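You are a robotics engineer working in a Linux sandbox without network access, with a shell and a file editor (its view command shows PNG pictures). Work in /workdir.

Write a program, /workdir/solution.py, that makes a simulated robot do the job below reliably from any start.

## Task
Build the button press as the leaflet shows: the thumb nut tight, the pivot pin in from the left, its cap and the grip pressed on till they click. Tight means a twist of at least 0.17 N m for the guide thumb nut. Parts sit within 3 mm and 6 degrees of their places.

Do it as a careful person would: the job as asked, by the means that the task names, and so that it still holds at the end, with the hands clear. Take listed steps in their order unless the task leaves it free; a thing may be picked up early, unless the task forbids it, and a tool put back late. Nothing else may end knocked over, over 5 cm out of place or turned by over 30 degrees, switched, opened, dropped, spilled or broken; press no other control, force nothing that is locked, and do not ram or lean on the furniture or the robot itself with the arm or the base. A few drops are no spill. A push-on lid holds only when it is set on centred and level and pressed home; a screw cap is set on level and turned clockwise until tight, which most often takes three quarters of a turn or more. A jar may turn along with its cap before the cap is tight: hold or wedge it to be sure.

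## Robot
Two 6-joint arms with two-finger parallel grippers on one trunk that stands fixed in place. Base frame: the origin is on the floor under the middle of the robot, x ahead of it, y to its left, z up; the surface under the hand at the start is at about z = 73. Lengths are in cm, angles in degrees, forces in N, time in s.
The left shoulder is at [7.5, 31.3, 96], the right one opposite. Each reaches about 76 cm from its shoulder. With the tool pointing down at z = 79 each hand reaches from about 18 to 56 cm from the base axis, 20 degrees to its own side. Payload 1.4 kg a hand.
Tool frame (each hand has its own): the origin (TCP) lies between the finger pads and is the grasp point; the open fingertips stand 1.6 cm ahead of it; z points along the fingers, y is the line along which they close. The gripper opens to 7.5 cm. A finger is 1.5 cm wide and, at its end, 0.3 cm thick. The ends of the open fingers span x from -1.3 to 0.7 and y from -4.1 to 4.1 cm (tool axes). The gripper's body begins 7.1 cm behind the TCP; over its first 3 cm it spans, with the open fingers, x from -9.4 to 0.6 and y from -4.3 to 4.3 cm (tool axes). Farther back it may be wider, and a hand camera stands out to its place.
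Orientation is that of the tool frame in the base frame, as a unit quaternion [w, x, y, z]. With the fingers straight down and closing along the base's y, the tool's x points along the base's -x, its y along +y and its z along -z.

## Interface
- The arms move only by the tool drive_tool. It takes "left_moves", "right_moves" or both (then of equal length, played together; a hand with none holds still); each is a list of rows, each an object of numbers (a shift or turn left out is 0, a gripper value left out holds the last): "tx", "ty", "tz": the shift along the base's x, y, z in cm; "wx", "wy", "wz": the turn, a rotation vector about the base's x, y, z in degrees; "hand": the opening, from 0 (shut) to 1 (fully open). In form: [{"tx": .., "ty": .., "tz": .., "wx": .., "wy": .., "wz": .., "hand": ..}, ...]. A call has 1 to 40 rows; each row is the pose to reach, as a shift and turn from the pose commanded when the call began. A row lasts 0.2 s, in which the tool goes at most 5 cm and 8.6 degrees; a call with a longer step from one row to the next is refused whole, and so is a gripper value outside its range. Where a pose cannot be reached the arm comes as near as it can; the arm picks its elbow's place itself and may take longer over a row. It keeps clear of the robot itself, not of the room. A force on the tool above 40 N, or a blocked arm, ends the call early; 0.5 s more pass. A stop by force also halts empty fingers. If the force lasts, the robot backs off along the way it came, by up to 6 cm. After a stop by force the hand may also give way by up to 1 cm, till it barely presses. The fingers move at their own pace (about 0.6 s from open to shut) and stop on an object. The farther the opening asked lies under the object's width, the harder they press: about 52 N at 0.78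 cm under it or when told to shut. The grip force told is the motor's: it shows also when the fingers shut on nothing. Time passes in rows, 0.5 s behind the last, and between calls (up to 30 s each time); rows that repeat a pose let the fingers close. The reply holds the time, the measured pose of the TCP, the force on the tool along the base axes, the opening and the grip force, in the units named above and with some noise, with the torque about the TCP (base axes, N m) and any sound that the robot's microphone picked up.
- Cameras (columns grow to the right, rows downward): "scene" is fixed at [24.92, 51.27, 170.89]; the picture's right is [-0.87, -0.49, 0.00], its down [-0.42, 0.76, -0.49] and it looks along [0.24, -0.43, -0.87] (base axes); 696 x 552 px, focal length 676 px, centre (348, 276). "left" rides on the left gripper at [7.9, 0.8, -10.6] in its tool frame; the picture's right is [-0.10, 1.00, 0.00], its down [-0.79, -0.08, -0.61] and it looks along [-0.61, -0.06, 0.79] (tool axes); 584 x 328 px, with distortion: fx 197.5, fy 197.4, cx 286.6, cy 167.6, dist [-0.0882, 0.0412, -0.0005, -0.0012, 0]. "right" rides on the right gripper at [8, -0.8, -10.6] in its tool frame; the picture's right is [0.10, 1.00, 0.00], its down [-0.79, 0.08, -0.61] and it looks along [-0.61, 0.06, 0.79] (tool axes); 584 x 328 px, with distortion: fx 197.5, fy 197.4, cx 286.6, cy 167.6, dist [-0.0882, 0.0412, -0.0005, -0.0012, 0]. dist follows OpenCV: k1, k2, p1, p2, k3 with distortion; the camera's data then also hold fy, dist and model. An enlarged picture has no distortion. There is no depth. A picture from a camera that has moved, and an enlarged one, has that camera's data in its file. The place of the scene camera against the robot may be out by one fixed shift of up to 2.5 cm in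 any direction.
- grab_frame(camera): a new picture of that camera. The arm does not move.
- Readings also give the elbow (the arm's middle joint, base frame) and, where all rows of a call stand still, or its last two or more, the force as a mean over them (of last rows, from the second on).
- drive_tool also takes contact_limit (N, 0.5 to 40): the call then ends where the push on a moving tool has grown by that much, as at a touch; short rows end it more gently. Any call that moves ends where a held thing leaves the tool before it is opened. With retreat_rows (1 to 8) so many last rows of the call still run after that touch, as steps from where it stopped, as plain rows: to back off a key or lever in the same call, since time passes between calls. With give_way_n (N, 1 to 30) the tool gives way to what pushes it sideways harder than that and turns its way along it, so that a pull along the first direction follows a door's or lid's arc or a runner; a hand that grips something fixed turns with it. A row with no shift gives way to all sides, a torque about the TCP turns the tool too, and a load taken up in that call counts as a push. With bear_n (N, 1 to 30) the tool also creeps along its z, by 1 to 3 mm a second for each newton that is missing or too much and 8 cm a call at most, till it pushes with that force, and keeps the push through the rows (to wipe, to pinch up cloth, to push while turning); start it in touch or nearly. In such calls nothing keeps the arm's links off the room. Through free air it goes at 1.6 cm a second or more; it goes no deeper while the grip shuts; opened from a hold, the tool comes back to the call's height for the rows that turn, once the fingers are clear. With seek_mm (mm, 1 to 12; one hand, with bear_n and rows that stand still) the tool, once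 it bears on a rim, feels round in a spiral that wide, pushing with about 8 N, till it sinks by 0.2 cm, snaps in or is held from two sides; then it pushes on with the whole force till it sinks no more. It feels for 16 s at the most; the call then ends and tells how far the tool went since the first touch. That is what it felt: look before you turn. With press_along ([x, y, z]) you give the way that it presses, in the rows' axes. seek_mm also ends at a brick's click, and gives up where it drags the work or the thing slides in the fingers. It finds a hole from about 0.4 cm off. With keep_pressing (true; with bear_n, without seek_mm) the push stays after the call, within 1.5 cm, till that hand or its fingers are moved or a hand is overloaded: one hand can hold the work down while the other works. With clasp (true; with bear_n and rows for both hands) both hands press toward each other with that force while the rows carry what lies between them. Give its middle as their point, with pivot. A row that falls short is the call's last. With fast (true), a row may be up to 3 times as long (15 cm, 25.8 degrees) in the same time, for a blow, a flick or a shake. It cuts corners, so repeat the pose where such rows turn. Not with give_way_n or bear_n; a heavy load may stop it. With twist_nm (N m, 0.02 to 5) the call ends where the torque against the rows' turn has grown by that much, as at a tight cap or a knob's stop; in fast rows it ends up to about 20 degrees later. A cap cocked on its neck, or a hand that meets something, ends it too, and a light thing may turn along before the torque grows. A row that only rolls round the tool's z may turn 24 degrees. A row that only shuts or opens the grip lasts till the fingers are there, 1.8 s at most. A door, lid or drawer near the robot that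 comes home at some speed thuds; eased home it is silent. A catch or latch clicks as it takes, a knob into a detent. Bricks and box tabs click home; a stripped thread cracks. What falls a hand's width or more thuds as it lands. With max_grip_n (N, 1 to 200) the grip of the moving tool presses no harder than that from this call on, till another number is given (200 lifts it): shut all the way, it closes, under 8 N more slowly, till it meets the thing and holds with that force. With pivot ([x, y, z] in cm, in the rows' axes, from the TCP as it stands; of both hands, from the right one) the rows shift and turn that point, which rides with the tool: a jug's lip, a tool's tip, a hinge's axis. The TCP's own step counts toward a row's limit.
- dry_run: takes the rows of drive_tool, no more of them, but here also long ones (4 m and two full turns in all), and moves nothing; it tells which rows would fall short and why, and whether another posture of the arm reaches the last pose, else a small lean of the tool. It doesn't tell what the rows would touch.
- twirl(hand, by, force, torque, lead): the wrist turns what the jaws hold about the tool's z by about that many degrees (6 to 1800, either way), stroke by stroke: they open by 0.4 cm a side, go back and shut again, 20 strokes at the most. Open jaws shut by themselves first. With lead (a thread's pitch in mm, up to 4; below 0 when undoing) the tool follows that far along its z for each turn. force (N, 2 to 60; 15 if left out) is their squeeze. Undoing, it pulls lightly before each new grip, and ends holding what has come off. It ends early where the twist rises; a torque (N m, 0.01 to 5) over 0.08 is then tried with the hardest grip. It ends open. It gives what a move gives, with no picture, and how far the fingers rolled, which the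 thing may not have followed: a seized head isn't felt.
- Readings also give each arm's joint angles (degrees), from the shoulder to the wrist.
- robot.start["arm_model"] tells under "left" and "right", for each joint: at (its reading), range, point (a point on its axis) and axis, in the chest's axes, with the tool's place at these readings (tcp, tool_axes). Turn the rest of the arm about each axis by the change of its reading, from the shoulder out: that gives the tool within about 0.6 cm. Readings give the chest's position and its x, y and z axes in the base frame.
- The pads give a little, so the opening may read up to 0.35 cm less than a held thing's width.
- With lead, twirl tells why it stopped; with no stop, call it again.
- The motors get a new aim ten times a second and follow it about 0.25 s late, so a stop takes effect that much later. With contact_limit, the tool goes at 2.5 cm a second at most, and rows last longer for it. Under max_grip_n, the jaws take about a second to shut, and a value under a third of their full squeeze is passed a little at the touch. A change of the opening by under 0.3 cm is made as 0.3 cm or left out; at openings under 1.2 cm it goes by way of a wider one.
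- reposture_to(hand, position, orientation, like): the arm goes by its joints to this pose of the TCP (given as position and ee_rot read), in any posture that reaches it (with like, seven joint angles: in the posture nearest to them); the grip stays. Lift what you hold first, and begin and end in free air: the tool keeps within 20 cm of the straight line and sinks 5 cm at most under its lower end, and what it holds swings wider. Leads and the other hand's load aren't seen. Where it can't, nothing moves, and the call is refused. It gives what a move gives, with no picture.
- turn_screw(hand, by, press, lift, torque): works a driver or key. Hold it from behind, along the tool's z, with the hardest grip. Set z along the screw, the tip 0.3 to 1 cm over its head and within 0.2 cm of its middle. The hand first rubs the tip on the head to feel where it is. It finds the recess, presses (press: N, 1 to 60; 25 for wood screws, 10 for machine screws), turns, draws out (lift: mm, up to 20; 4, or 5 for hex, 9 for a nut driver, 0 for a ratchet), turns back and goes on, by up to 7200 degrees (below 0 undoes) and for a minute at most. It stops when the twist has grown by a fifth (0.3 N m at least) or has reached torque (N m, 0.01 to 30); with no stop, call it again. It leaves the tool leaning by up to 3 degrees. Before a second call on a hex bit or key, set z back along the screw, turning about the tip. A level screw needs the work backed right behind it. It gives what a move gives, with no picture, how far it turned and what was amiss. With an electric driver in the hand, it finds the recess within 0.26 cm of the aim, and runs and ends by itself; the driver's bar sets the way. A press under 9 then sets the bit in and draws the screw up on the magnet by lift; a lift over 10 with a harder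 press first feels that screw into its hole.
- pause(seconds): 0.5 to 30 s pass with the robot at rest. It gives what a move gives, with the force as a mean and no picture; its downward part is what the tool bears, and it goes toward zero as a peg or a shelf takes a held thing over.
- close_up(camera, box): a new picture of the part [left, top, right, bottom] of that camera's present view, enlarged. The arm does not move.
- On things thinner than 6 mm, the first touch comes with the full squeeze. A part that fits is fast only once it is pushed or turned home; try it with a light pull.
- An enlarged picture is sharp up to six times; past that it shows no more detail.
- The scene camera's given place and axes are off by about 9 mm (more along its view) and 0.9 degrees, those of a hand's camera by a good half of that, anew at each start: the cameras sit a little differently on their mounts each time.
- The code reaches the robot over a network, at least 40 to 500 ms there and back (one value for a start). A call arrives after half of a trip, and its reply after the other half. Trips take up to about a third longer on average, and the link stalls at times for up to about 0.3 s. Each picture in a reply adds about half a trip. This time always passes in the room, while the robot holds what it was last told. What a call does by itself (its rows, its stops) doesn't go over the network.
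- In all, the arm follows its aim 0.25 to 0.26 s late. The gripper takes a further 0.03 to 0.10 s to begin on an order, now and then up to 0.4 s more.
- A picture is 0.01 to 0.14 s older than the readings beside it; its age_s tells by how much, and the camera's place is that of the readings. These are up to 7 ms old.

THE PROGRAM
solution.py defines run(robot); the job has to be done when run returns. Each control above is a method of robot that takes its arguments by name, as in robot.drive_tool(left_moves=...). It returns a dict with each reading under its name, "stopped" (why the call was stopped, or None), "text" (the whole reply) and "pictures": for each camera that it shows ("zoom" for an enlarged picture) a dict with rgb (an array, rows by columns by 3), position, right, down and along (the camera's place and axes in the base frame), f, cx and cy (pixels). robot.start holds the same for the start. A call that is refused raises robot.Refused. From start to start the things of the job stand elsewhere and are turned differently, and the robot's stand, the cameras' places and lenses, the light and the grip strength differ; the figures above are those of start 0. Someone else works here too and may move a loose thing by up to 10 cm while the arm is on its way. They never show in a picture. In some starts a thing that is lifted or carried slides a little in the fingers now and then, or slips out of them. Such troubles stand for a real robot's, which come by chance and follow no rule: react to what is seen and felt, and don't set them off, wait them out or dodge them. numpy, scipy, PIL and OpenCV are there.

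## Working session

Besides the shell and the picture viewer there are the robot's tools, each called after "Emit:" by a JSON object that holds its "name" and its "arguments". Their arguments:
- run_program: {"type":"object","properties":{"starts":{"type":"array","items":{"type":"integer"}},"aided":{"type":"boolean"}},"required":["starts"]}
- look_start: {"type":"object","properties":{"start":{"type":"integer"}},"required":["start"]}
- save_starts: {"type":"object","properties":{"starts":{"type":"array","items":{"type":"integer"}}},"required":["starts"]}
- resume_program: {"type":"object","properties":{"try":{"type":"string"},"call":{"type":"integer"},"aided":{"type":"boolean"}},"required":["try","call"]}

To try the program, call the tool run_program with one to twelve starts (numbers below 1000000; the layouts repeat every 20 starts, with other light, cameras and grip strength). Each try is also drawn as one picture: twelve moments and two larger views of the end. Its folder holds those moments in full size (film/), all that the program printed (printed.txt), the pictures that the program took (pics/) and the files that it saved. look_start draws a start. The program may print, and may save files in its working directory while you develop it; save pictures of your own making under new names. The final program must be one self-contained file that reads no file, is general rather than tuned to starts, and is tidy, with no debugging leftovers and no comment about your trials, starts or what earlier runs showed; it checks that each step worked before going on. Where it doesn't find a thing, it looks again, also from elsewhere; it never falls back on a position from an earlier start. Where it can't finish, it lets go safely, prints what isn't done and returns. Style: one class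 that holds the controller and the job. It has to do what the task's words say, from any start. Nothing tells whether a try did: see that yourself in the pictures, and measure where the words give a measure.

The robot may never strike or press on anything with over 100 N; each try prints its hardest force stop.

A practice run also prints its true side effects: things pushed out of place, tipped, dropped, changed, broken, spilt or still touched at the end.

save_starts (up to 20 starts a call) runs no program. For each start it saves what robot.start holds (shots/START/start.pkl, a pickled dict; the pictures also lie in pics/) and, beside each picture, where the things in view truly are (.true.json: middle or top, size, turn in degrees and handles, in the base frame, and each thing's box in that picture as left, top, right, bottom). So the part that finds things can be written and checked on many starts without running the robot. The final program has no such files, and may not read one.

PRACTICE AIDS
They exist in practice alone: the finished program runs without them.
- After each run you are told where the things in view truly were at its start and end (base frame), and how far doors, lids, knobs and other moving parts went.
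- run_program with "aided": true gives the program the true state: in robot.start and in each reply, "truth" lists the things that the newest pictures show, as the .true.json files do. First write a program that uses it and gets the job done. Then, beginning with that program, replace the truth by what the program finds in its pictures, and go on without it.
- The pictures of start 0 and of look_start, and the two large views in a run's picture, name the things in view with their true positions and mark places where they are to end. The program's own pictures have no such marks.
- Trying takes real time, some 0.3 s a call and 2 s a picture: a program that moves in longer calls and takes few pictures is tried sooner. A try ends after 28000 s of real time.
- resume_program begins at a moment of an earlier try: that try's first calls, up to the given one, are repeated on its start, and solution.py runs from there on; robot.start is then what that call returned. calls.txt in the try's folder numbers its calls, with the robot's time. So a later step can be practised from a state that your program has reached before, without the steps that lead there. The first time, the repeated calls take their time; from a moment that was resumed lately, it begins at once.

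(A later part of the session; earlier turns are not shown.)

```bash
cd /workdir; ls; wc -l src/* dev/*; cat build.py; cat dev/full.py; cat dev/spy.py
```

```text
build.py
dev
pics
runs
shots
solution.py
src
start0
    244 src/a_space.py
    283 src/b_vision.py
    257 src/c_things.py
    542 src/d_core.py
    248 src/e_find.py
    407 src/f_parts.py
    148 src/g_haul.py
    247 src/h_job.py
      0 dev/__pycache__
     32 dev/ba.py
     44 dev/ba2.py
     77 dev/base.py
     24 dev/emu.py
      0 dev/flag
      2 dev/full.py
     48 dev/geom.py
     60 dev/kin.py
     24 dev/lay.py
     16 dev/mont.py
     19 dev/off.py
     14 dev/plot.py
     12 dev/show.py
   2376 dev/sol.py
    132 dev/spy.py
     28 dev/surv.py
     15 dev/t1.py
     33 dev/t10.py
     24 dev/t11.py
     20 dev/t12.py
     27 dev/t13.py
     10 dev/t14.py
     15 dev/t15.py
     13 dev/t16.py
     22 dev/t2.py
     21 dev/t3.py
     15 dev/t4.py
     21 dev/t5.py
     29 dev/t6.py
     25 dev/t7.py
     15 dev/t7b.py
     20 dev/t8.py
     36 dev/t9.py
    141 dev/vis.py
   5786 total
#!/usr/bin/env python3
"""build.py [tail.py]: src/*.py -> dev/sol.py and solution.py (with the dev tail if given)"""
import sys,glob
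code=''.join(open(f).read() for f in sorted(glob.glob('/workdir/src/*.py')))
open('/workdir/dev/sol.py','w').write(code)
if len(sys.argv)>1: code+='\n\n'+open('/workdir/dev/spy.py').read()+'\n'+open(sys.argv[1]).read()
open('/workdir/solution.py','w').write(code)
def run(robot):
    cv2.setNumThreads(1);s=Spy(robot);guarded(s,s.build)
import pickle,time,os,sys
np.set_printoptions(precision=2,suppress=True,linewidth=170)
GY=180
NAMES={'die':'lower die','guide':'edge guide','nut':'guide thumb nut','bush':'guide bush','spring':'return spring','ram':'press ram','lever':'press lever','pin':'pivot pin','cap':'pivot cap','grip':'lever grip','block':'die block'}
LOG=open('log.txt','a',buffering=1) if __name__!='offline' else sys.stdout
def log(*a): print(*a,file=LOG)
class Tap:
    def __init__(s,r): s.r=r;s.start=r.start;s.Refused=r.Refused;s.n=0;s.truth={};s.t=0;s.pics=0;s.real=0;s.eat(r.start)
    def eat(s,r):
        for t in r.get('truth',[]) or []: s.truth[t['name']]=t
        s.t=r.get('t',s.t)
    def __getattr__(s,k):
        if k.startswith('__'): raise AttributeError(k)
        def f(**a):
            s.n+=1;t0=time.time();r=getattr(s.r,k)(**a);s.real+=time.time()-t0;s.eat(r);s.pics+=k in('close_up','grab_frame')
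            e=[l[:260] for l in r['text'].split('\n') if l.strip() and not l.startswith(('left_','right_','chest','t:')) and 'joints allow' not in l and 'stops so far' not in l] if k not in('close_up','grab_frame') else []
            if e or r.get('stopped'): log(f'   ! #{s.n} {k}',r.get('stopped'),e)
            return r
        return f
_fit=fit;LAST={}
def fit(shape,T,v,trust,widths=(4,2,1)):
    m=_fit(shape,T,v,trust,widths)
    if 'id' in v:
        d=v['id']['fits'];k=len(shape['edges'])
        if k not in d or m.score>d[k][0]:
            e=outline(shape,m.pose,v);d[k]=(m.score,np.float32(project(v,apply(m.pose,e[:,:3]))),inverse(v['camera'])@m.pose)
    return m
class Spy(PressBuilder):
    def __init__(s,robot):
        s.shots=[];s.t0=time.time();super().__init__(Tap(robot))
    def say(s,*a): log(f'[#{s.robot.n} t={s.robot.t:.0f} real={time.time()-s.t0:.0f} cpu={time.process_time():.0f}]',*a)
    def look(s,name,point=None,radius=0.):
        v=super().look(name,point,radius);n=len(s.shots);os.makedirs('v',exist_ok=True)
        cv2.imwrite(f'v/{n:03d}.png',v['rgb'][...,::-1])
        v['id']=dict(n=n,call=s.robot.n,name=name,f=v['f'],centre=v['centre'],camera=v['camera'],fits={},by=sys._getframe(1).f_code.co_name,gap=dict(s.gap),read=dict(s.read),mounts=s.mounts,frame=None if s.frame_anchor is None else s.frame(),truth=dict(s.robot.truth),held={h:(n,inverse(s.camera(h))@s.load(h)) for h,(n,_) in s.held.items()},seated=dict(s.seated))
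        s.shots.append(v['id']);return v
    def see_frame(s,view,reach=0.):
        a=inverse(view['camera'])@s.frame();ok=super().see_frame(view,reach);d=between(a@shift(0,2,15),inverse(view['camera'])@s.frame()@shift(0,2,15))
        log(f"   v{view['id']['n']} {view['name']} frame {'ok' if ok else 'FAILED'} {max([f[0] for f in view['id']['fits'].values()],default=0):.2f}",d);return ok
    def dump(s): pickle.dump(s.shots,open('shots.pkl','wb'))
    def checkpoint(s,tag):
        d={k:v for k,v in s.__dict__.items() if k not in('robot','shots','t0','reply')};d['_truth']=s.robot.truth;d['_n']=s.robot.n
        os.makedirs('cp',exist_ok=True);pickle.dump({k:(v if k!='fixtures' else [tuple(b) for b in v]) for k,v in d.items()},open(f'cp/{tag}.pkl','wb'));s.say('CHECKPOINT',tag,'call',s.robot.n)
    def restore(s,path):
        d=pickle.load(open(path,'rb'));s.robot.truth=d.pop('_truth');s.robot.n=d.pop('_n');s.__dict__.update(d);s.fixtures=[Box(*b) for b in s.fixtures]
    def true_frame(s):
        t=s.robot.truth['press frame'];return pose(turn(2,t['yaw']),[*t['centre'][:2],73])@shift(-FRAME_MIDDLE)
    def true_parts(s):
        for k,n in NAMES.items():
            t=s.robot.truth.get(n)
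            if not t or k in s.seated or k in [n for n,_ in s.held.values()]: continue
            c=np.array(t['centre']);R=turn(2,t['yaw'])
            if k=='block': s.loose[k]=pose(turn(2,t['yaw']+(90 if t['size'][0]<t['size'][1] else 0)),[c[0],c[1],73])
            elif k=='guide': s.loose[k]=pose(R,[c[0],c[1],73])@shift(.35,0,0)
            elif k=='lever': s.loose[k]=pose(turn(2,t['yaw']),[c[0],c[1],73])@shift(0,7.6,0)
            elif k=='grip': s.loose[k]=shift(c[0],c[1],73)@resting('grip',turn(2,t['yaw']+GY))
            else: s.loose[k]=shift(c-[0,0,PARTS[k].height/2])
def resumed(robot,path):
    st=robot.start;d=pickle.load(open(path,'rb'));st['pictures']=d['lens'];s=Spy(robot);s.restore(path);return s
def best(view): return max([f[0] for f in view['id']['fits'].values()],default=0)
def _wrap(name,fn):
    base=getattr(PressBuilder,name,None)
    if base: setattr(Spy,name,lambda s,*a,**k: fn(s,lambda:base(s,*a,**k),*a,**k))
def _loose(s,f,name,a,view,*r):
    T=f();log(f"   v{view['id']['n']} {name} loose {best(view):.2f}",None if T is None else T[:3,3]-a[:3,3]);return T
def _dumping(tag):
    def g(s,f,*a,**k):
        try: return f()
        except Trouble as e:
            if __name__!='offline': s.args=[[tuple(b) for b in x] if isinstance(x,list) and x and isinstance(x[0],Box) else x for x in a];s.checkpoint(f'fail_{tag}_{s.robot.n}')
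            raise
    return g
_wrap('travel',_dumping('travel'))
def _held(s,f,hand,camera=None):
    a=s.load(hand);ok=f();b=s.load(hand);v=s.shots[-1];R=s.frame()[:3,:3].T
    log(f"   v{v['n']} {v['name']} held {ok} {best(dict(id=v)):.2f}",R@(b[:3,3]-a[:3,3]),R@rotvec(b[:3,:3]@a[:3,:3].T));return ok
def _settle(s,f,hand,T,*a,**k):
    n=s.robot.n;e=f();(s.robot.n-n>2) and log(f'   settle in {s.robot.n-n}');return e
def _stroke(s,f,hand,seat,keys):
    b=s.off_seat(hand,seat);e=f();log(f'   #{s.robot.n} {sys._getframe(2).f_code.co_name}',b[:3],'->',e,s.force(hand,s.in_hand(hand)[:3,3]).round(1));return e
def _plan(s,f,name,*a):
    h,g,p=_dumping('plan')(s,f,name,*a);s.say('plan',name,h,round(angle(g[:3,2],-Z)),None if p is None else p[:2,3]);return h,g,p
def _take(s,f,hand,name,grasp):
    ok=f();s.say('take',hand,name,ok,'gap',s.gap[hand],s.joints(hand).round());return ok
for n,fn in dict(see_loose=_loose,see_held=_held,settle=_settle,stroke=_stroke,plan=_plan,take=_take).items(): _wrap(n,fn)
def rel(s,name):
    t=s.robot.truth[NAMES[name]];return apply(inverse(s.true_frame()),t['centre']),t.get('tilt'),t['yaw']
def tf(s):
    t=s.robot.truth.get('press frame');return t and (t['centre'][:2],t['yaw'],t.get('tilt'))
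def _step(s,f,name):
    s.say('STEP',name)
    try: f()
    except Trouble as e: s.say('TROUBLE',name,e);raise
    s.say('DONE',name,s.robot.truth and rel(s,name));s.checkpoint(name)
def _haul(s,f,way):
    s.say('haul from',stance_of(s.frame()),tf(s),'to',way[-1],len(way));f();s.say('hauled',stance_of(s.frame()),tf(s))
def _hg(s,f,way):
    h,g,c=f();s.say('  grasp',h,g[:3,3],'tilt',angle(g[:3,2],-Z).round(),'spin',heading(g[:3,1]).round(),c,'to',way[c-1],'effort',s.haul_loads(h,frame_at(way[:c],73.),g)[1].max().round(2));return h,g,c
def _survey(s,f):
    n=len(s.shots);m=s.missing();f();e={}
    if s.robot.truth:
        L=s.loose;s.loose={};s.true_parts();T,s.loose=s.loose,L
        e={k:round(float(d),1) for k in L if k in T and (d:=np.linalg.norm(apply(L[k],middle_of(k))-apply(T[k],middle_of(k))))>1.5}
    s.say('survey',len(s.shots)-n,'pics; sought',m,'errors',e,'frame',stance_of(s.frame()),tf(s))
def _mark(tag):
    def g(s,f,*a,**k): r=f();s.checkpoint(tag);return r
    return g
def _tell(tag):
    def g(s,f,*a,**k):
        try: r=f()
        except Trouble as e: s.say(tag,'TROUBLE',e);raise
        s.say(tag,[x for x in a if isinstance(x,(str,Exception))],r if not isinstance(r,tuple) else r[0]);return r
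    return g
for n,fn in dict(do_step=_step,haul=_haul,haul_grasp=_hg,survey=_survey,get_ready=_mark('ready'),bring_home=_mark('home'),
  **{k:_tell(k) for k in 'see_seated tighten_nut snap_cap snap_grip press recover forget find_frame inspect_loose set_down enter lower'.split()}).items(): _wrap(n,fn)
_push=PressBuilder.push
def push(s,hand,T,*a,**k):
    ok=_push(s,hand,T,*a,**k)
    if sys._getframe(1).f_code.co_name=='drag': log('   drag',ok,'off',between(T if T.ndim==2 else T[-1],s.tool(hand)).round(1),'lead',s.lead(hand).round(1),'F',a[1][-1].round(),a[2][-1].round(1),'gap',s.gap[hand])
    return ok
Spy.push=push
_drive=PressBuilder.drive
def drive(s,aims,gaps=None,**o):
    ok=_drive(s,aims,gaps,**o);by=sys._getframe(1).f_code.co_name
    if by=='press': log('   press',ok,*[f"{k[0]} at {apply(inverse(s.frame()),s.tool(k)[:3,3])} q {s.joints(k).round()} maxlead {np.abs(joints_for(k,aims[k])[0]-s.read[k]).max(0).round(1)}" for k in SIDE])
    return ok
Spy.drive=drive
def guarded(s,f):
    import traceback
    try: f()
    except Exception: log(traceback.format_exc());print('CRASH',traceback.format_exc()[-300:])
    finally: s.say('END');s.dump()wc: dev/__pycache__: Is a directory
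```

```bash
cd /workdir; cat src/a_space.py src/c_things.py
```

```text
"""Builds the button press of the leaflet with two arms. Lengths in cm, angles in degrees, forces in N."""
from collections import namedtuple
from itertools import product

import cv2
import numpy as np
from scipy.ndimage import grey_opening, minimum_filter1d
from scipy.spatial import ConvexHull
from scipy.spatial.transform import Rotation

# ---------------------------------------------------------------- poses

X, Y, Z = np.eye(3)


def unit(v):
    v = np.asarray(v, float)
    return v / np.maximum(np.linalg.norm(v, axis=-1, keepdims=True), 1e-12)


def turn(axis, degrees):
    """Rotation matrices about the axis of that number."""
    a = np.radians(np.asarray(degrees, float))
    i, j = (axis + 1) % 3, (axis + 2) % 3
    R = np.zeros(a.shape + (3, 3))
    R[..., axis, axis] = 1
    R[..., i, i] = R[..., j, j] = np.cos(a)
    R[..., j, i] = np.sin(a)
    R[..., i, j] = -np.sin(a)
    return R


def pose(R=np.eye(3), p=(0, 0, 0)):
    R, p = np.asarray(R, float), np.asarray(p, float)
    T = np.zeros(np.broadcast_shapes(R.shape[:-2], p.shape[:-1]) + (4, 4))
    T[..., :3, :3], T[..., :3, 3], T[..., 3, 3] = R, p, 1
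    return T


def shift(*p):
    return pose(p=p[0] if len(p) == 1 else p)


def inverse(T):
    R = np.swapaxes(T[..., :3, :3], -1, -2)
    return pose(R, -(R @ T[..., :3, 3:])[..., 0])


def apply(T, points):
    """Points carried by a pose; many poses give one set of points each."""
    points = np.asarray(points, float)
    return points @ np.swapaxes(T[..., :3, :3], -1, -2) + (T[..., :3, 3] if points.ndim == 1 else T[..., None, :3, 3])


def rotvec(R):
    return Rotation.from_matrix(R).as_rotvec(degrees=True)


def rotation(v):
    return Rotation.from_rotvec(v, degrees=True).as_matrix()


def nudge(T, d):
    """The pose moved by a shift and a turn in its own axes."""
    return T @ pose(rotation(d[..., 3:]), d[..., :3])


def between(A, B):
    """The nudge that takes A to B."""
    D = inverse(A) @ B
    return np.concatenate([D[..., :3, 3], rotvec(D[..., :3, :3])], -1)


def blend(A, B, count):
    """Poses on the straight way from A to B, without A."""
    return nudge(A, np.arange(1, count + 1)[:, None] / count * between(A, B))


def along(z, at=(0, 0, 0)):
    """A pose whose z axis is the given one."""
    z = unit(z)
    x = unit(np.cross(Y if abs(z[1]) < .9 else -Z, z))
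    return pose(np.array([x, np.cross(z, x), z]).T, at)


def heading(v):
    return np.degrees(np.arctan2(v[..., 1], v[..., 0]))


def angle(a, b):
    return np.degrees(np.arccos(np.clip((unit(a) * unit(b)).sum(-1), -1, 1)))


def wrap(degrees):
    return (degrees + 180) % 360 - 180


# ---------------------------------------------------------------- the arms

SIDE = {'left': 1, 'right': -1}
OTHER = {'left': 'right', 'right': 'left'}
LOWEST = np.array([-148., -88, 2, -88, -88, -118])
HIGHEST = np.array([148., 118, 175, 88, 88, 118])
STIFFNESS = np.array([80., 80, 80, 10, 10, 10])
UPPER_ARM, FOREARM, ELBOW_BEND, WRIST_LINK = 26.4, 25.224, 13.761, 7.4
WRIST_TO_TOOL = np.array([4.4, 0, 16.63])
FINGERS_DOWN = np.diag([-1., 1, -1])
FULL_GAP = 7.5


def arm_base(hand):
    return np.array([6, 30 * SIDE[hand], 96.])


def chain(hand, q):
    """Tool pose, shoulder, elbow, end of the forearm and wrist for joint angles."""
    a = np.radians(q)
    out = np.stack([np.cos(a[..., 0]), np.sin(a[..., 0]), 0 * a[..., 0]], -1)

    def link(pitch):
        return np.sin(pitch)[..., None] * out + np.cos(pitch)[..., None] * Z

    pitch = a[..., 1:4].sum(-1)
    shoulder = arm_base(hand) + 2 * out
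    elbow = shoulder + UPPER_ARM * link(a[..., 1])
    cuff = elbow + FOREARM * link(a[..., 1] + a[..., 2] - np.radians(ELBOW_BEND))
    wrist = cuff + WRIST_LINK * link(pitch)
    R = turn(2, q[..., 0]) @ turn(1, np.degrees(pitch) - 180) @ turn(0, q[..., 4]) @ turn(2, q[..., 5]) @ FINGERS_DOWN
    return pose(R, wrist + R @ WRIST_TO_TOOL), shoulder, elbow, cuff, wrist


def forward(hand, q):
    return chain(hand, np.asarray(q, float))[0]


def joints_for(hand, T):
    """Joint angles for tool poses, and the degrees left to the nearest limit (below 0: out of reach)."""
    R = T[..., :3, :3]
    wrist = T[..., :3, 3] - R @ WRIST_TO_TOOL - arm_base(hand)
    swing = heading(wrist)
    M = turn(2, -swing) @ R @ FINGERS_DOWN
    pitch = np.arctan2(M[..., 0, 2], M[..., 2, 2])
    out = np.hypot(wrist[..., 0], wrist[..., 1]) - 2 + WRIST_LINK * np.sin(pitch)
    up = wrist[..., 2] + WRIST_LINK * np.cos(pitch)
    cos = (out ** 2 + up ** 2 - UPPER_ARM ** 2 - FOREARM ** 2) / (2 * UPPER_ARM * FOREARM)
    bend = np.arccos(np.clip(cos, -1, 1))
    lift = np.degrees(np.arctan2(out, up) - np.arctan2(FOREARM * np.sin(bend), UPPER_ARM + FOREARM * np.cos(bend)))
    elbow = np.degrees(bend) + ELBOW_BEND
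    q = np.stack([swing, lift, elbow, np.degrees(pitch) + 180 - lift - elbow,
                  -np.degrees(np.arcsin(np.clip(M[..., 1, 2], -1, 1))),
                  np.degrees(np.arctan2(M[..., 1, 0], M[..., 1, 1]))], -1)
    spare = np.minimum(q - LOWEST, HIGHEST - q).min(-1)
    return q, np.minimum(spare, np.where(cos > 1, -10 - 100 * (cos - 1), (np.degrees(bend) - 18) / 2))


def jacobian(hand, q, point):
    """Motion of a point of the tool (cm, then degrees) for one degree of each joint."""
    T, shoulder, elbow, cuff, wrist = chain(hand, q)
    R = turn(2, q[0])
    axes = np.array([Z, R[:, 1], R[:, 1], R[:, 1], R @ turn(1, q[1:4].sum() - 180)[:, 0], -T[:3, 2]])
    arms = apply(T, point) - np.array([arm_base(hand), shoulder, elbow, cuff, wrist, wrist])
    return np.r_[np.radians(np.cross(axes, arms)).T, axes.T]


def give(hand, q, point, force, torque=(0, 0, 0)):
    """Degrees by which the joints' aims must lead so that a point of the tool pushes with that force."""
    J = jacobian(hand, q, point)
    return np.degrees((np.degrees(J[:3]).T @ force / 100 + J[3:].T @ torque) / STIFFNESS)


def tool_axes(yaw, tilt, roll=0):
    """Fingers down, tilted forward toward the heading yaw, and rolled about themselves."""
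    return turn(2, yaw) @ turn(1, -np.asarray(tilt, float)) @ turn(2, roll) @ FINGERS_DOWN


FINGER = np.array([  # z, lowest x, thickness
    (1.6, -.6, .35), (1.1, -1.05, .42), (.5, -1.6, .52), (-.4, -2.45, .68), (-1.4, -3.4, .85),
    (-2.6, -4.65, 1.45), (-3.9, -6, 2.1), (-5.2, -7.35, 2.7), (-6.5, -8.7, 3.3)])
FINGER_EDGE = .65


def hand_balls(hand, gap):
    """Balls that cover a hand: middle in tool axes, radius, and the spare room that counts as ample."""
    rows = [(x, side * (gap / 2 + y), z, .05 + .06 * (1.6 - z), .1 + .15 * (1.6 - z))
            for z, low, thick in FINGER for x in np.linspace(low, FINGER_EDGE, 2 + int(-low / 1.6))
            for y in (0, thick) for side in (-1, 1)]
    rows += [(x, y, z, .5, 1.2) for x in np.linspace(-9.4, .6, 5) for y in np.linspace(-4.3, 4.3, 5) for z in (-7.1, -10.1)]
    rows += [(-4.4, 0, z, 4, 1.5) for z in (-12, -15, -18)]
    rows += [(x, .09 * x * SIDE[hand], -12.4, 1, 1) for x in np.linspace(0, 7, 6)]
    return np.array(rows + [(8.7, .8 * SIDE[hand], -11.7, 2.1, 1)])


def arm_balls(hand, q):
    """Middles of the balls that cover the arm's links; each has the radius LINK_RADIUS."""
    _, shoulder, elbow, cuff, wrist = chain(hand, q)
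    outward = turn(2, q[..., 0]) @ turn(1, q[..., 1:4].sum(-1) - 180)[..., :1]
    return np.stack([elbow + (cuff - elbow) * f for f in np.linspace(0, 1, 6)]
                    + [(shoulder + elbow) / 2, wrist, wrist + 4.5 * outward[..., 0]], -2)


LINK_RADIUS = 4.8

# ---------------------------------------------------------------- obstacles

Box = namedtuple('Box', 'pose half round')


def box_of(x, y, z, rounding=0.):
    low, high = np.array([x, y, z], float).T
    return Box(shift((low + high) / 2), (high - low) / 2, rounding)


def post(radius, z, x=0., y=0.):
    return box_of((x - radius, x + radius), (y - radius, y + radius), z, radius)


def bar(a, b, radius):
    return Box(along(b - a, (a + b) / 2), np.array([radius, radius, np.linalg.norm(b - a) / 2 + radius]), radius)


TRUNK = [box_of((-30, 16), (-44, 44), (50, 90.5)), post(6, (90, 170), -5), box_of((-20, 12), (-14, 14), (135, 170))]


def boxes_at(T, boxes):
    return [b._replace(pose=T @ b.pose) for b in boxes]


def distance(points, boxes, far=9.):
    """Signed distance of points to the nearest box, up to far."""
    flat = points.reshape(-1, 3).astype(np.float32)
    best = np.full(len(flat), far, np.float32)
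    columns = np.ascontiguousarray(flat.T)
    for b in boxes:
        middle, reach = b.pose[:3, 3], np.abs(b.pose[:3, :3]) @ b.half + far
        near = np.flatnonzero((np.abs(columns - np.float32(middle)[:, None]) < reach[:, None]).all(0))
        if len(near):
            local = np.float32(b.pose[:3, :3].T) @ (columns[:, near] - np.float32(middle)[:, None])
            x, y, z = np.abs(local) - np.float32(b.half - [b.round, b.round, 0])[:, None]
            side = np.hypot(np.maximum(x, 0), np.maximum(y, 0)) + np.minimum(np.maximum(x, y), 0) - np.float32(b.round)
            d = np.hypot(np.maximum(side, 0), np.maximum(z, 0)) + np.minimum(np.maximum(side, z), 0)
            best[near] = np.minimum(best[near], d)
    return best.reshape(points.shape[:-1])


# ---------------------------------------------------------------- the press and its parts
# Frame axes: origin on the table under the ram, x to the right and y to the back of the press.

TABLE, TABLE_FRONT = 73., 30.
WORK_AREA = np.array([(x, y, TABLE) for x in range(32, 75, 2) for y in range(-60, 43, 2)])
WOOD = (-9, 12.5), (-6, 14.5), (.38, 3.5)
PLATE = (-4.5, 10), (-3.5, 13), (3.5, 5.7)
ARM = (-1.95, 1.95), (-2.1, 7.37), (14.5, 17.5)
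CHEEK = (.89, 1.95), (3.62, 7.37), (17.5, 24.2)
STOP = (-.89, .89), (4.35, 7.37), (17.5, 21.73)
COLUMN = (-1.95, 1.95), (7.25, 12.5), (5.7, 17.5)
PIVOT = np.array([0, 5.5, 22.87])
STUD = np.array([6.64, 0, 7.85])
DOWEL = np.array([8.83, 0, 6.68])
FRAME_MIDDLE = np.array([1.75, 4.25, 0])


def frame_shape():
    (_, side), (nose, _), (under, top) = ARM
    (slot, _), (front, back), (_, crown) = CHEEK
    deck, (near, far) = PLATE[2][1], COLUMN[1]
    shapes = [brick(*PLATE), block(*np.array(WOOD) + [.06, -.06]), block(*ARM), block(*STOP),
              wire([(-side, front, top), (-side, nose, top), (side, nose, top), (side, front, top)]),
              wire([(-side, near - .5, under), (-side, nose, under), (side, nose, under), (side, near - .5, under)]),
              wire(loop(*STOP[:2], STOP[2][1])), ring(1.04, (0, 0, top)), ring(.64, (0, 0, deck)),
              hull([(x, y, z) for x in (.1 - side, side - .1) for y, z in
                    [(near + .1, deck), (far - .1, deck), (far - .5, 13.5), (9.8, top - .7), (near + .1, top)]])]
    shapes += [lathe([(r, deck), (r, at[2])], (at[0], 0, 0)) for r, at in ((.27, STUD), (.3, DOWEL))]
    for s in (-1, 1):
        x = sorted((s * slot, s * side))
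        shapes += [block(x, *CHEEK[1:]), wire(loop(x, CHEEK[1], crown)),
                   wire([(s * side, nose, under), (s * side, nose, top)]),
                   wire([(x[0], front, crown), (x[0], front, top), (x[1], front, top), (x[1], front, crown)]),
                   wire([(s * side, back, top), (s * side, back, crown)]),
                   wire([(s * slot, back, STOP[2][1]), (s * slot, back, crown)]),
                   ring(.44, PIVOT + s * side * X, X), ring(.44, PIVOT + s * slot * X, X),
                   rod((s * (side - .5), near + .5, deck + .5), (s * (side - .5), near + .5, 12), .5)]
    x, y, z = np.array(WOOD) + [.3, -.3]
    for level in z:
        corners = loop(x, y, level)
        shapes += [rod(a, b, .3) for a, b in zip(corners, corners[1:])]
    return join(*shapes)


FRAME_SHAPE = frame_shape()
FRAME_BOXES = [box_of(*WOOD), box_of(*PLATE), box_of(*ARM), box_of(*COLUMN), box_of(ARM[0], *CHEEK[1:]),
               post(.3, (5.7, STUD[2]), STUD[0]), post(.3, (5.7, DOWEL[2]), DOWEL[0])]

# A part's origin is its leading end: it goes to its seat along its own -z, the last depth cm inside something.
# width is what the fingers close on, and the fingertips stay above hold (in the part's z).
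Part = namedtuple('Part', 'shape boxes height width hold seat depth spins')


def turned_part(profile, rings, posts, width, hold, seat, depth, smooth=False):
    shape = join(lathe(profile, smooth=smooth), *[ring(r, (0, 0, z)) for r, z in rings])
    return Part(shape, [post(r, z) for r, *z in posts], profile[-1][1], width, (0, 0, hold), seat, depth, None)


PARTS = {
    'die': turned_part([(.6, 0), (.6, 1.1), (1.2, 1.1), (1.2, 2.47), (1.05, 2.7)], [(.85, 2.71)],
                       [(.6, 0, 1.1), (1.2, 1.1, 2.7)], 2.4, 1.35, shift(0, 0, 4.6), 1.1),
    'guide': Part(join(brick((-3.8, 3.1), (-2.2, 2.2), (0, .54), .15), brick((-3.8, -3.09), (-2.2, 2.2), (.54, 2.16), .15),
                       ring(.38, (0, 0, .54)), ring(.38, (2.2, 0, .54))),
                  [box_of((-3.8, 3.1), (-2.2, 2.2), (0, .54)), box_of((-3.8, -3.09), (-2.2, 2.2), (0, 2.16))],
                  2.16, 4.4, (-3.35, 0, .3), shift(STUD[0], 0, 5.7), 2.15, (0, 180)),
    'nut': turned_part([(.64, 0), (.64, .75), (1.265, .75), (1.265, 1.8), (1.17, 1.9)], [(.43, 1.91), (.33, -.01)],
                       [(.64, 0, .75), (1.265, .75, 1.9)], 2.53, .65, shift(STUD[0], 0, 6.24), 1.61),
    'bush': turned_part([(.9, 0), (.99, .1), (.99, 2.88), (1.4, 2.88), (1.4, 3.51), (1.325, 3.6)], [(.85, 3.61), (.75, -.01)],
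                        [(1, 0, 2.88), (1.4, 2.88, 3.6)], 2.8, 2.2, shift(0, 0, 14.62), 2.88),
    'spring': turned_part([(1.09, .1), (1.09, 2.4)], [(.84, 2.41)], [(1.1, 0, 2.4)], 2.2, .6, shift(0, 0, 18.22), 0.),
    'ram': turned_part([(.54, 0), (.695, .2), (.695, 9), (1.3, 9), (1.3, 9.88), (1.2, 10)], [],
                       [(.7, 0, 9), (1.3, 9, 10)], 2.6, 8.5, shift(0, 0, 11.62), 9.),
    'lever': Part(join(brick((-.8, .8), (-7.76, 1.8), (0, 2), .2), ring(.46, (.8, 0, 1), X), ring(.46, (-.8, 0, 1), X),
                       lathe([(.49, 7.76), (.49, 16.83), (.36, 17)], (0, 0, 1), -Y)),
                  [box_of((-.8, .8), (-7.76, 1.8), (0, 2)), box_of((-.5, .5), (-17, -7.76), (.5, 1.5))],
                  2., 1.6, (0, -5.2, .45), shift(0, PIVOT[1], 21.8), 2.4, (90, -90)),
    'pin': turned_part([(.32, 0), (.4, .1), (.4, 5), (1.01, 5), (1.01, 6.29), (.9, 6.4)], [],
                       [(.4, 0, 5), (1.01, 5, 6.4)], 2.02, 5.15, along(-X, PIVOT + 3.05 * X), 5.),
    'cap': turned_part([(1.01, 0), (1.01, 1), (1, 1.45), (.8, 1.7)], [(.85, 1.71), (.42, -.01)], [(1.01, 0, 1.7)],
                       2.02, .3, along(X, PIVOT + 1.95 * X), 1.1, True),
    'grip': turned_part([(1.09, 0), (1.09, 4.03), (1.5, 4.86), (1.65, 5.54), (1.39, 6.61), (.58, 7.2)], [(.52, -.01)],
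                        [(1.09, 0, 4.2), (1.6, 4.2, 7.2)], 2.18, 1.9, along(-Y, PIVOT - 13 * Y), 4., True)}

KNOB = PARTS['grip']._replace(width=3.3, hold=(0, 0, 4.4))  # the grip, held by its ball
PINCH = np.array([0, 0, .8])
MOST_LEAD = 9.6  # degrees; with a joint's aim farther ahead, the arm counts as blocked
FINGERTIP = np.array([0, 0, 1.6])
FIRM_TWIST = .3  # N m

# A stance is the x and y of the frame's middle and its heading; at home both hands reach every seat.
HOME, HOME_SPREAD = np.array([47., -9, -85]), np.array([3.5, 6, 8])
STANCE_CM = np.array([1, 1, .2])
BASE_RIM = wire(loop(*WOOD[:2], 2), 2.5)['edges'][:, :3]
FEET = np.array(loop((-7.5, 11), (-4.5, 13), 0)[:4])
FRAME_WEIGHT, FRICTION, PAYLOAD = 25., .9, 14.
FOOT_LOADS = np.array([(FRAME_WEIGHT, *loads) for loads in product((0, 1.5, 3, 5.5, 8), repeat=4)
                       if 0 <= FRAME_WEIGHT - sum(loads) <= PAYLOAD])
GRASP_BEARS = np.array([1.6, .45, 1.6])  # N m about the tool's axes
HAUL_GRASPS = np.array([pose(tool_axes(spin, tilt), at) for tilt in range(-20, 81, 10)
                        for at, spins in (((0, 5.5, 21), (0, 90, 180, -90)), ((0, .2, 15.8), (90, -90))) for spin in spins])
BASE_HOLDS = np.array([pose(tool_axes(spin, tilt, roll), (x, y, WOOD[2][1])) @ shift(-FINGERTIP) for spin in range(0, 181, 30)
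                       for x, y in ((-7, -4.5), (-2, -4.8), (6, -4.8), (11, -4.8)) for tilt in (0, 15, 30) for roll in (-45, 0, 45)])

TILT = dict(die=-30, guide=-25, nut=0, pin=20, cap=20, grip=-45)  # liked between the tool's z and the part's -z
LIFT = dict(die=2., pin=3.3)  # out of the die block
RELEASE = dict(bush=.9, nut=1.6)  # height over the seat at which the fingers open
SQUEEZE = dict(spring=10)
ENTRY = dict(die=(.2, 10), guide=(.1, -6), nut=(.1, -8), bush=(.3, 10), ram=(.05, 3), lever=(.25, 10), pin=(.12, 10),
             cap=(.12, -10), grip=(.15, -8))  # cm short of the middle and degrees of lean with which a part first touches
ENTERED = dict(nut=.3, cap=.3)
REST_TURNS = dict(guide=range(0, 360, 45), lever=range(-60, 61, 30), grip=range(-60, 61, 30))
DETOUR = 2.  # cost of setting a part down on the way

BLOCK_SIZE = (-8.5, 8.5), (-3, 3), (0, 3.2)
BLOCK_HOLES = np.array([(x, 0, 4.5) for x in (0, -5.5, 5.5)])
PARTS['block'] = Part(brick(*BLOCK_SIZE), [box_of(*BLOCK_SIZE)], 3.2, 6., (0, 0, 0), None, 0., (0,))
STEPS = 'die', 'guide', 'nut', 'bush', 'spring', 'ram', 'lever', 'pin', 'cap', 'grip'
LIKELY, SURE = .42, .62  # scores of a match
TALLEST = 10.  # of the loose things
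BUSY = .006  # clutter that bare table does not reach
IN_BLOCK = dict(die=2.08, pin=.8)  # height at which they stand in the die block
TINT = dict(block='yellow', bush='yellow', nut='yellow', lever='red', cap='black', grip='black')  # all others are grey


def frame_at(stances, level):
    at = np.concatenate([stances[..., :2], 0 * stances[..., 2:] + level], -1)
    return pose(turn(2, stances[..., 2]), at) @ shift(-FRAME_MIDDLE)


def stance_of(T):
    return np.r_[apply(T, FRAME_MIDDLE)[:2], heading(T[:3, 0])]


def stance_gap(start, end):
    gap = end - start
    return np.concatenate([gap[..., :2], wrap(gap[..., 2:])], -1)


def finger_shape(gap):
    """The fingers and their rail as solids, in tool axes."""
    tip, knee, root = FINGER[[0, 4, -1]]
    return join(*[hull([(x, side * (gap / 2 + y), z) for z, low, thick in ends for x in (low, FINGER_EDGE) for y in (0, thick)])
                  for side in (-1, 1) for ends in ((tip, knee), (knee, root))], block((-9.4, .6), (-4.3, 4.3), (-10, -7)))


def finger_edges(gap):
    """The fingers' outline as their own camera sees it."""
    lines = [([(.65, .308, 1.4), (.65, .761, -1.114), (.65, 2.082, -4.25)], .15), ([(.65, .06, 1.6), (.65, .26, 1.6)], .03),
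             ([(-.548, 0, 1.4), (-1.829, .011, 0), (-4.49, .192, -3)], .15)]
    return join(*[wire((np.array(line) + gap / 2 * Y) * [1, side, 1], step) for side in (-1, 1) for line, step in lines])


def grasp_poses(part, tilts, spins):
    """Tool poses in a part's axes: tilted from its -z toward the heading spin."""
    lean = np.sin(np.radians(tilts))
    R = tool_axes(spins, tilts)
    far_end = min(part.height - part.hold[2] - .25, 1.7)
    rise = np.where(np.abs(tilts) <= 90, .62 * np.abs(lean), far_end + (.62 - far_end) * np.abs(lean))
    tip = np.array(part.hold) + rise[..., None] * Z + .7 * lean[..., None] * turn(2, spins)[..., 0]
    return pose(R, tip - 1.6 * R[..., 2])


TILTS = np.r_[-180:-100:10., -100:100:5., 100:180:10.]


def grasp_table(part):
    """A part's grasps by kind; grasps of one kind differ only by a turn that leaves the part the same."""
    spins = part.spins
    grasps = grasp_poses(part, *np.meshgrid(TILTS, np.arange(-180, 180, 10.) if spins is None else spins, indexing='ij'))
    return grasps if spins is None else grasps.reshape(-1, 1, 4, 4)


GRASPS = {name: grasp_table(part) for name, part in PARTS.items()}


def corners_of(boxes):
    signs = np.array([(x, y, z) for x in (-1, 1) for y in (-1, 0, 1) for z in (-1, 1)])
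    return np.vstack([apply(box.pose, signs * box.half) for box in boxes])


def middle_of(name):
    corners = corners_of(PARTS[name].boxes)
    return (corners.min(0) + corners.max(0)) / 2


def size_of(name):
    return np.ptp(corners_of(PARTS[name].boxes), axis=0).max()


def core_of(name):
    """Points inside a part; of the lever, inside its painted bar."""
    steps = np.array(np.meshgrid(*[np.linspace(-.6, .6, 4)] * 3)).reshape(3, -1).T
    return np.vstack([apply(box.pose, steps * box.half) for box in PARTS[name].boxes[:1 if name == 'lever' else 2]])


def rests_of(name):
    """The poses in which a part rests with its middle over the origin; it is laid out in the first."""
    part, rests = PARTS[name], []
    weight = np.average([box.pose[:3, 3] for box in part.boxes], 0, [box.half.prod() for box in part.boxes])
    for axis in (0,) if part.spins is None else (0, 1):
        R = turn(axis, np.arange(360))
        height = ((weight - contour(part.shape, 999 * np.eye(3)[axis])[:, :3]) @ R[:, 2].T).max(0)
        steady = (height == minimum_filter1d(height, 21, mode='wrap')) & (height < 6.5)
        rests += [shift((R[a] @ (weight - middle_of(name))) * [1, 1, 0] + height[a] * Z) @ pose(R[a]) @ shift(-weight)
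                  for a in np.flatnonzero(steady) if (a <= 180 or part.spins) and (a or not axis)]
    return rests[1:] + rests[:1] if name == 'grip' else rests


RESTS = {name: rests_of(name) for name in PARTS}


def resting(name, R):
    """The part's pose when it is laid out with its middle over the origin, turned about the upright by R."""
    return pose(R) @ RESTS[name][0]


def on_table(points, margin=0):
    """Which points lie where the work may be."""
    return (np.abs(points[:, :2] - [53, -12]) < np.add([29, 54], margin)).all(1)


def scale_of(view):
    """About how many pixels a cm of the table takes in a view."""
    return view['f'] * max(-view['camera'][2, 2], .5) / (view['camera'][2, 3] - TABLE)


def is_round(name, T):
    """Whether a part at T looks the same from all sides."""
    return PARTS[name].spins is None and abs(T[2, 2]) > .9


def swung(T, middle, degrees):
    """The pose turned about the upright through a point of it."""
    centre = apply(T, middle)
    return shift(centre) @ pose(turn(2, degrees)) @ shift(-centre) @ T


def levelled(T, seen):
    """The pose T, slid over the table and turned about the upright to where it was seen."""
    R = turn(2, rotvec(seen[:3, :3] @ T[:3, :3].T)[2]) @ T[:3, :3]
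    return pose(R, [*seen[:2, 3], T[2, 3]])


def level_trust(T, cm, degrees):
    """Trust in the pose of a thing that rests on something level."""
    R = np.kron(np.eye(2), T[:3, :3])
    return R.T @ trust_of(cm, cm, .12, .3, .3, degrees) @ R


class Trouble(Exception):
    """A step did not work."""


class Lost(Trouble):
    """A thing is not where it was."""
```

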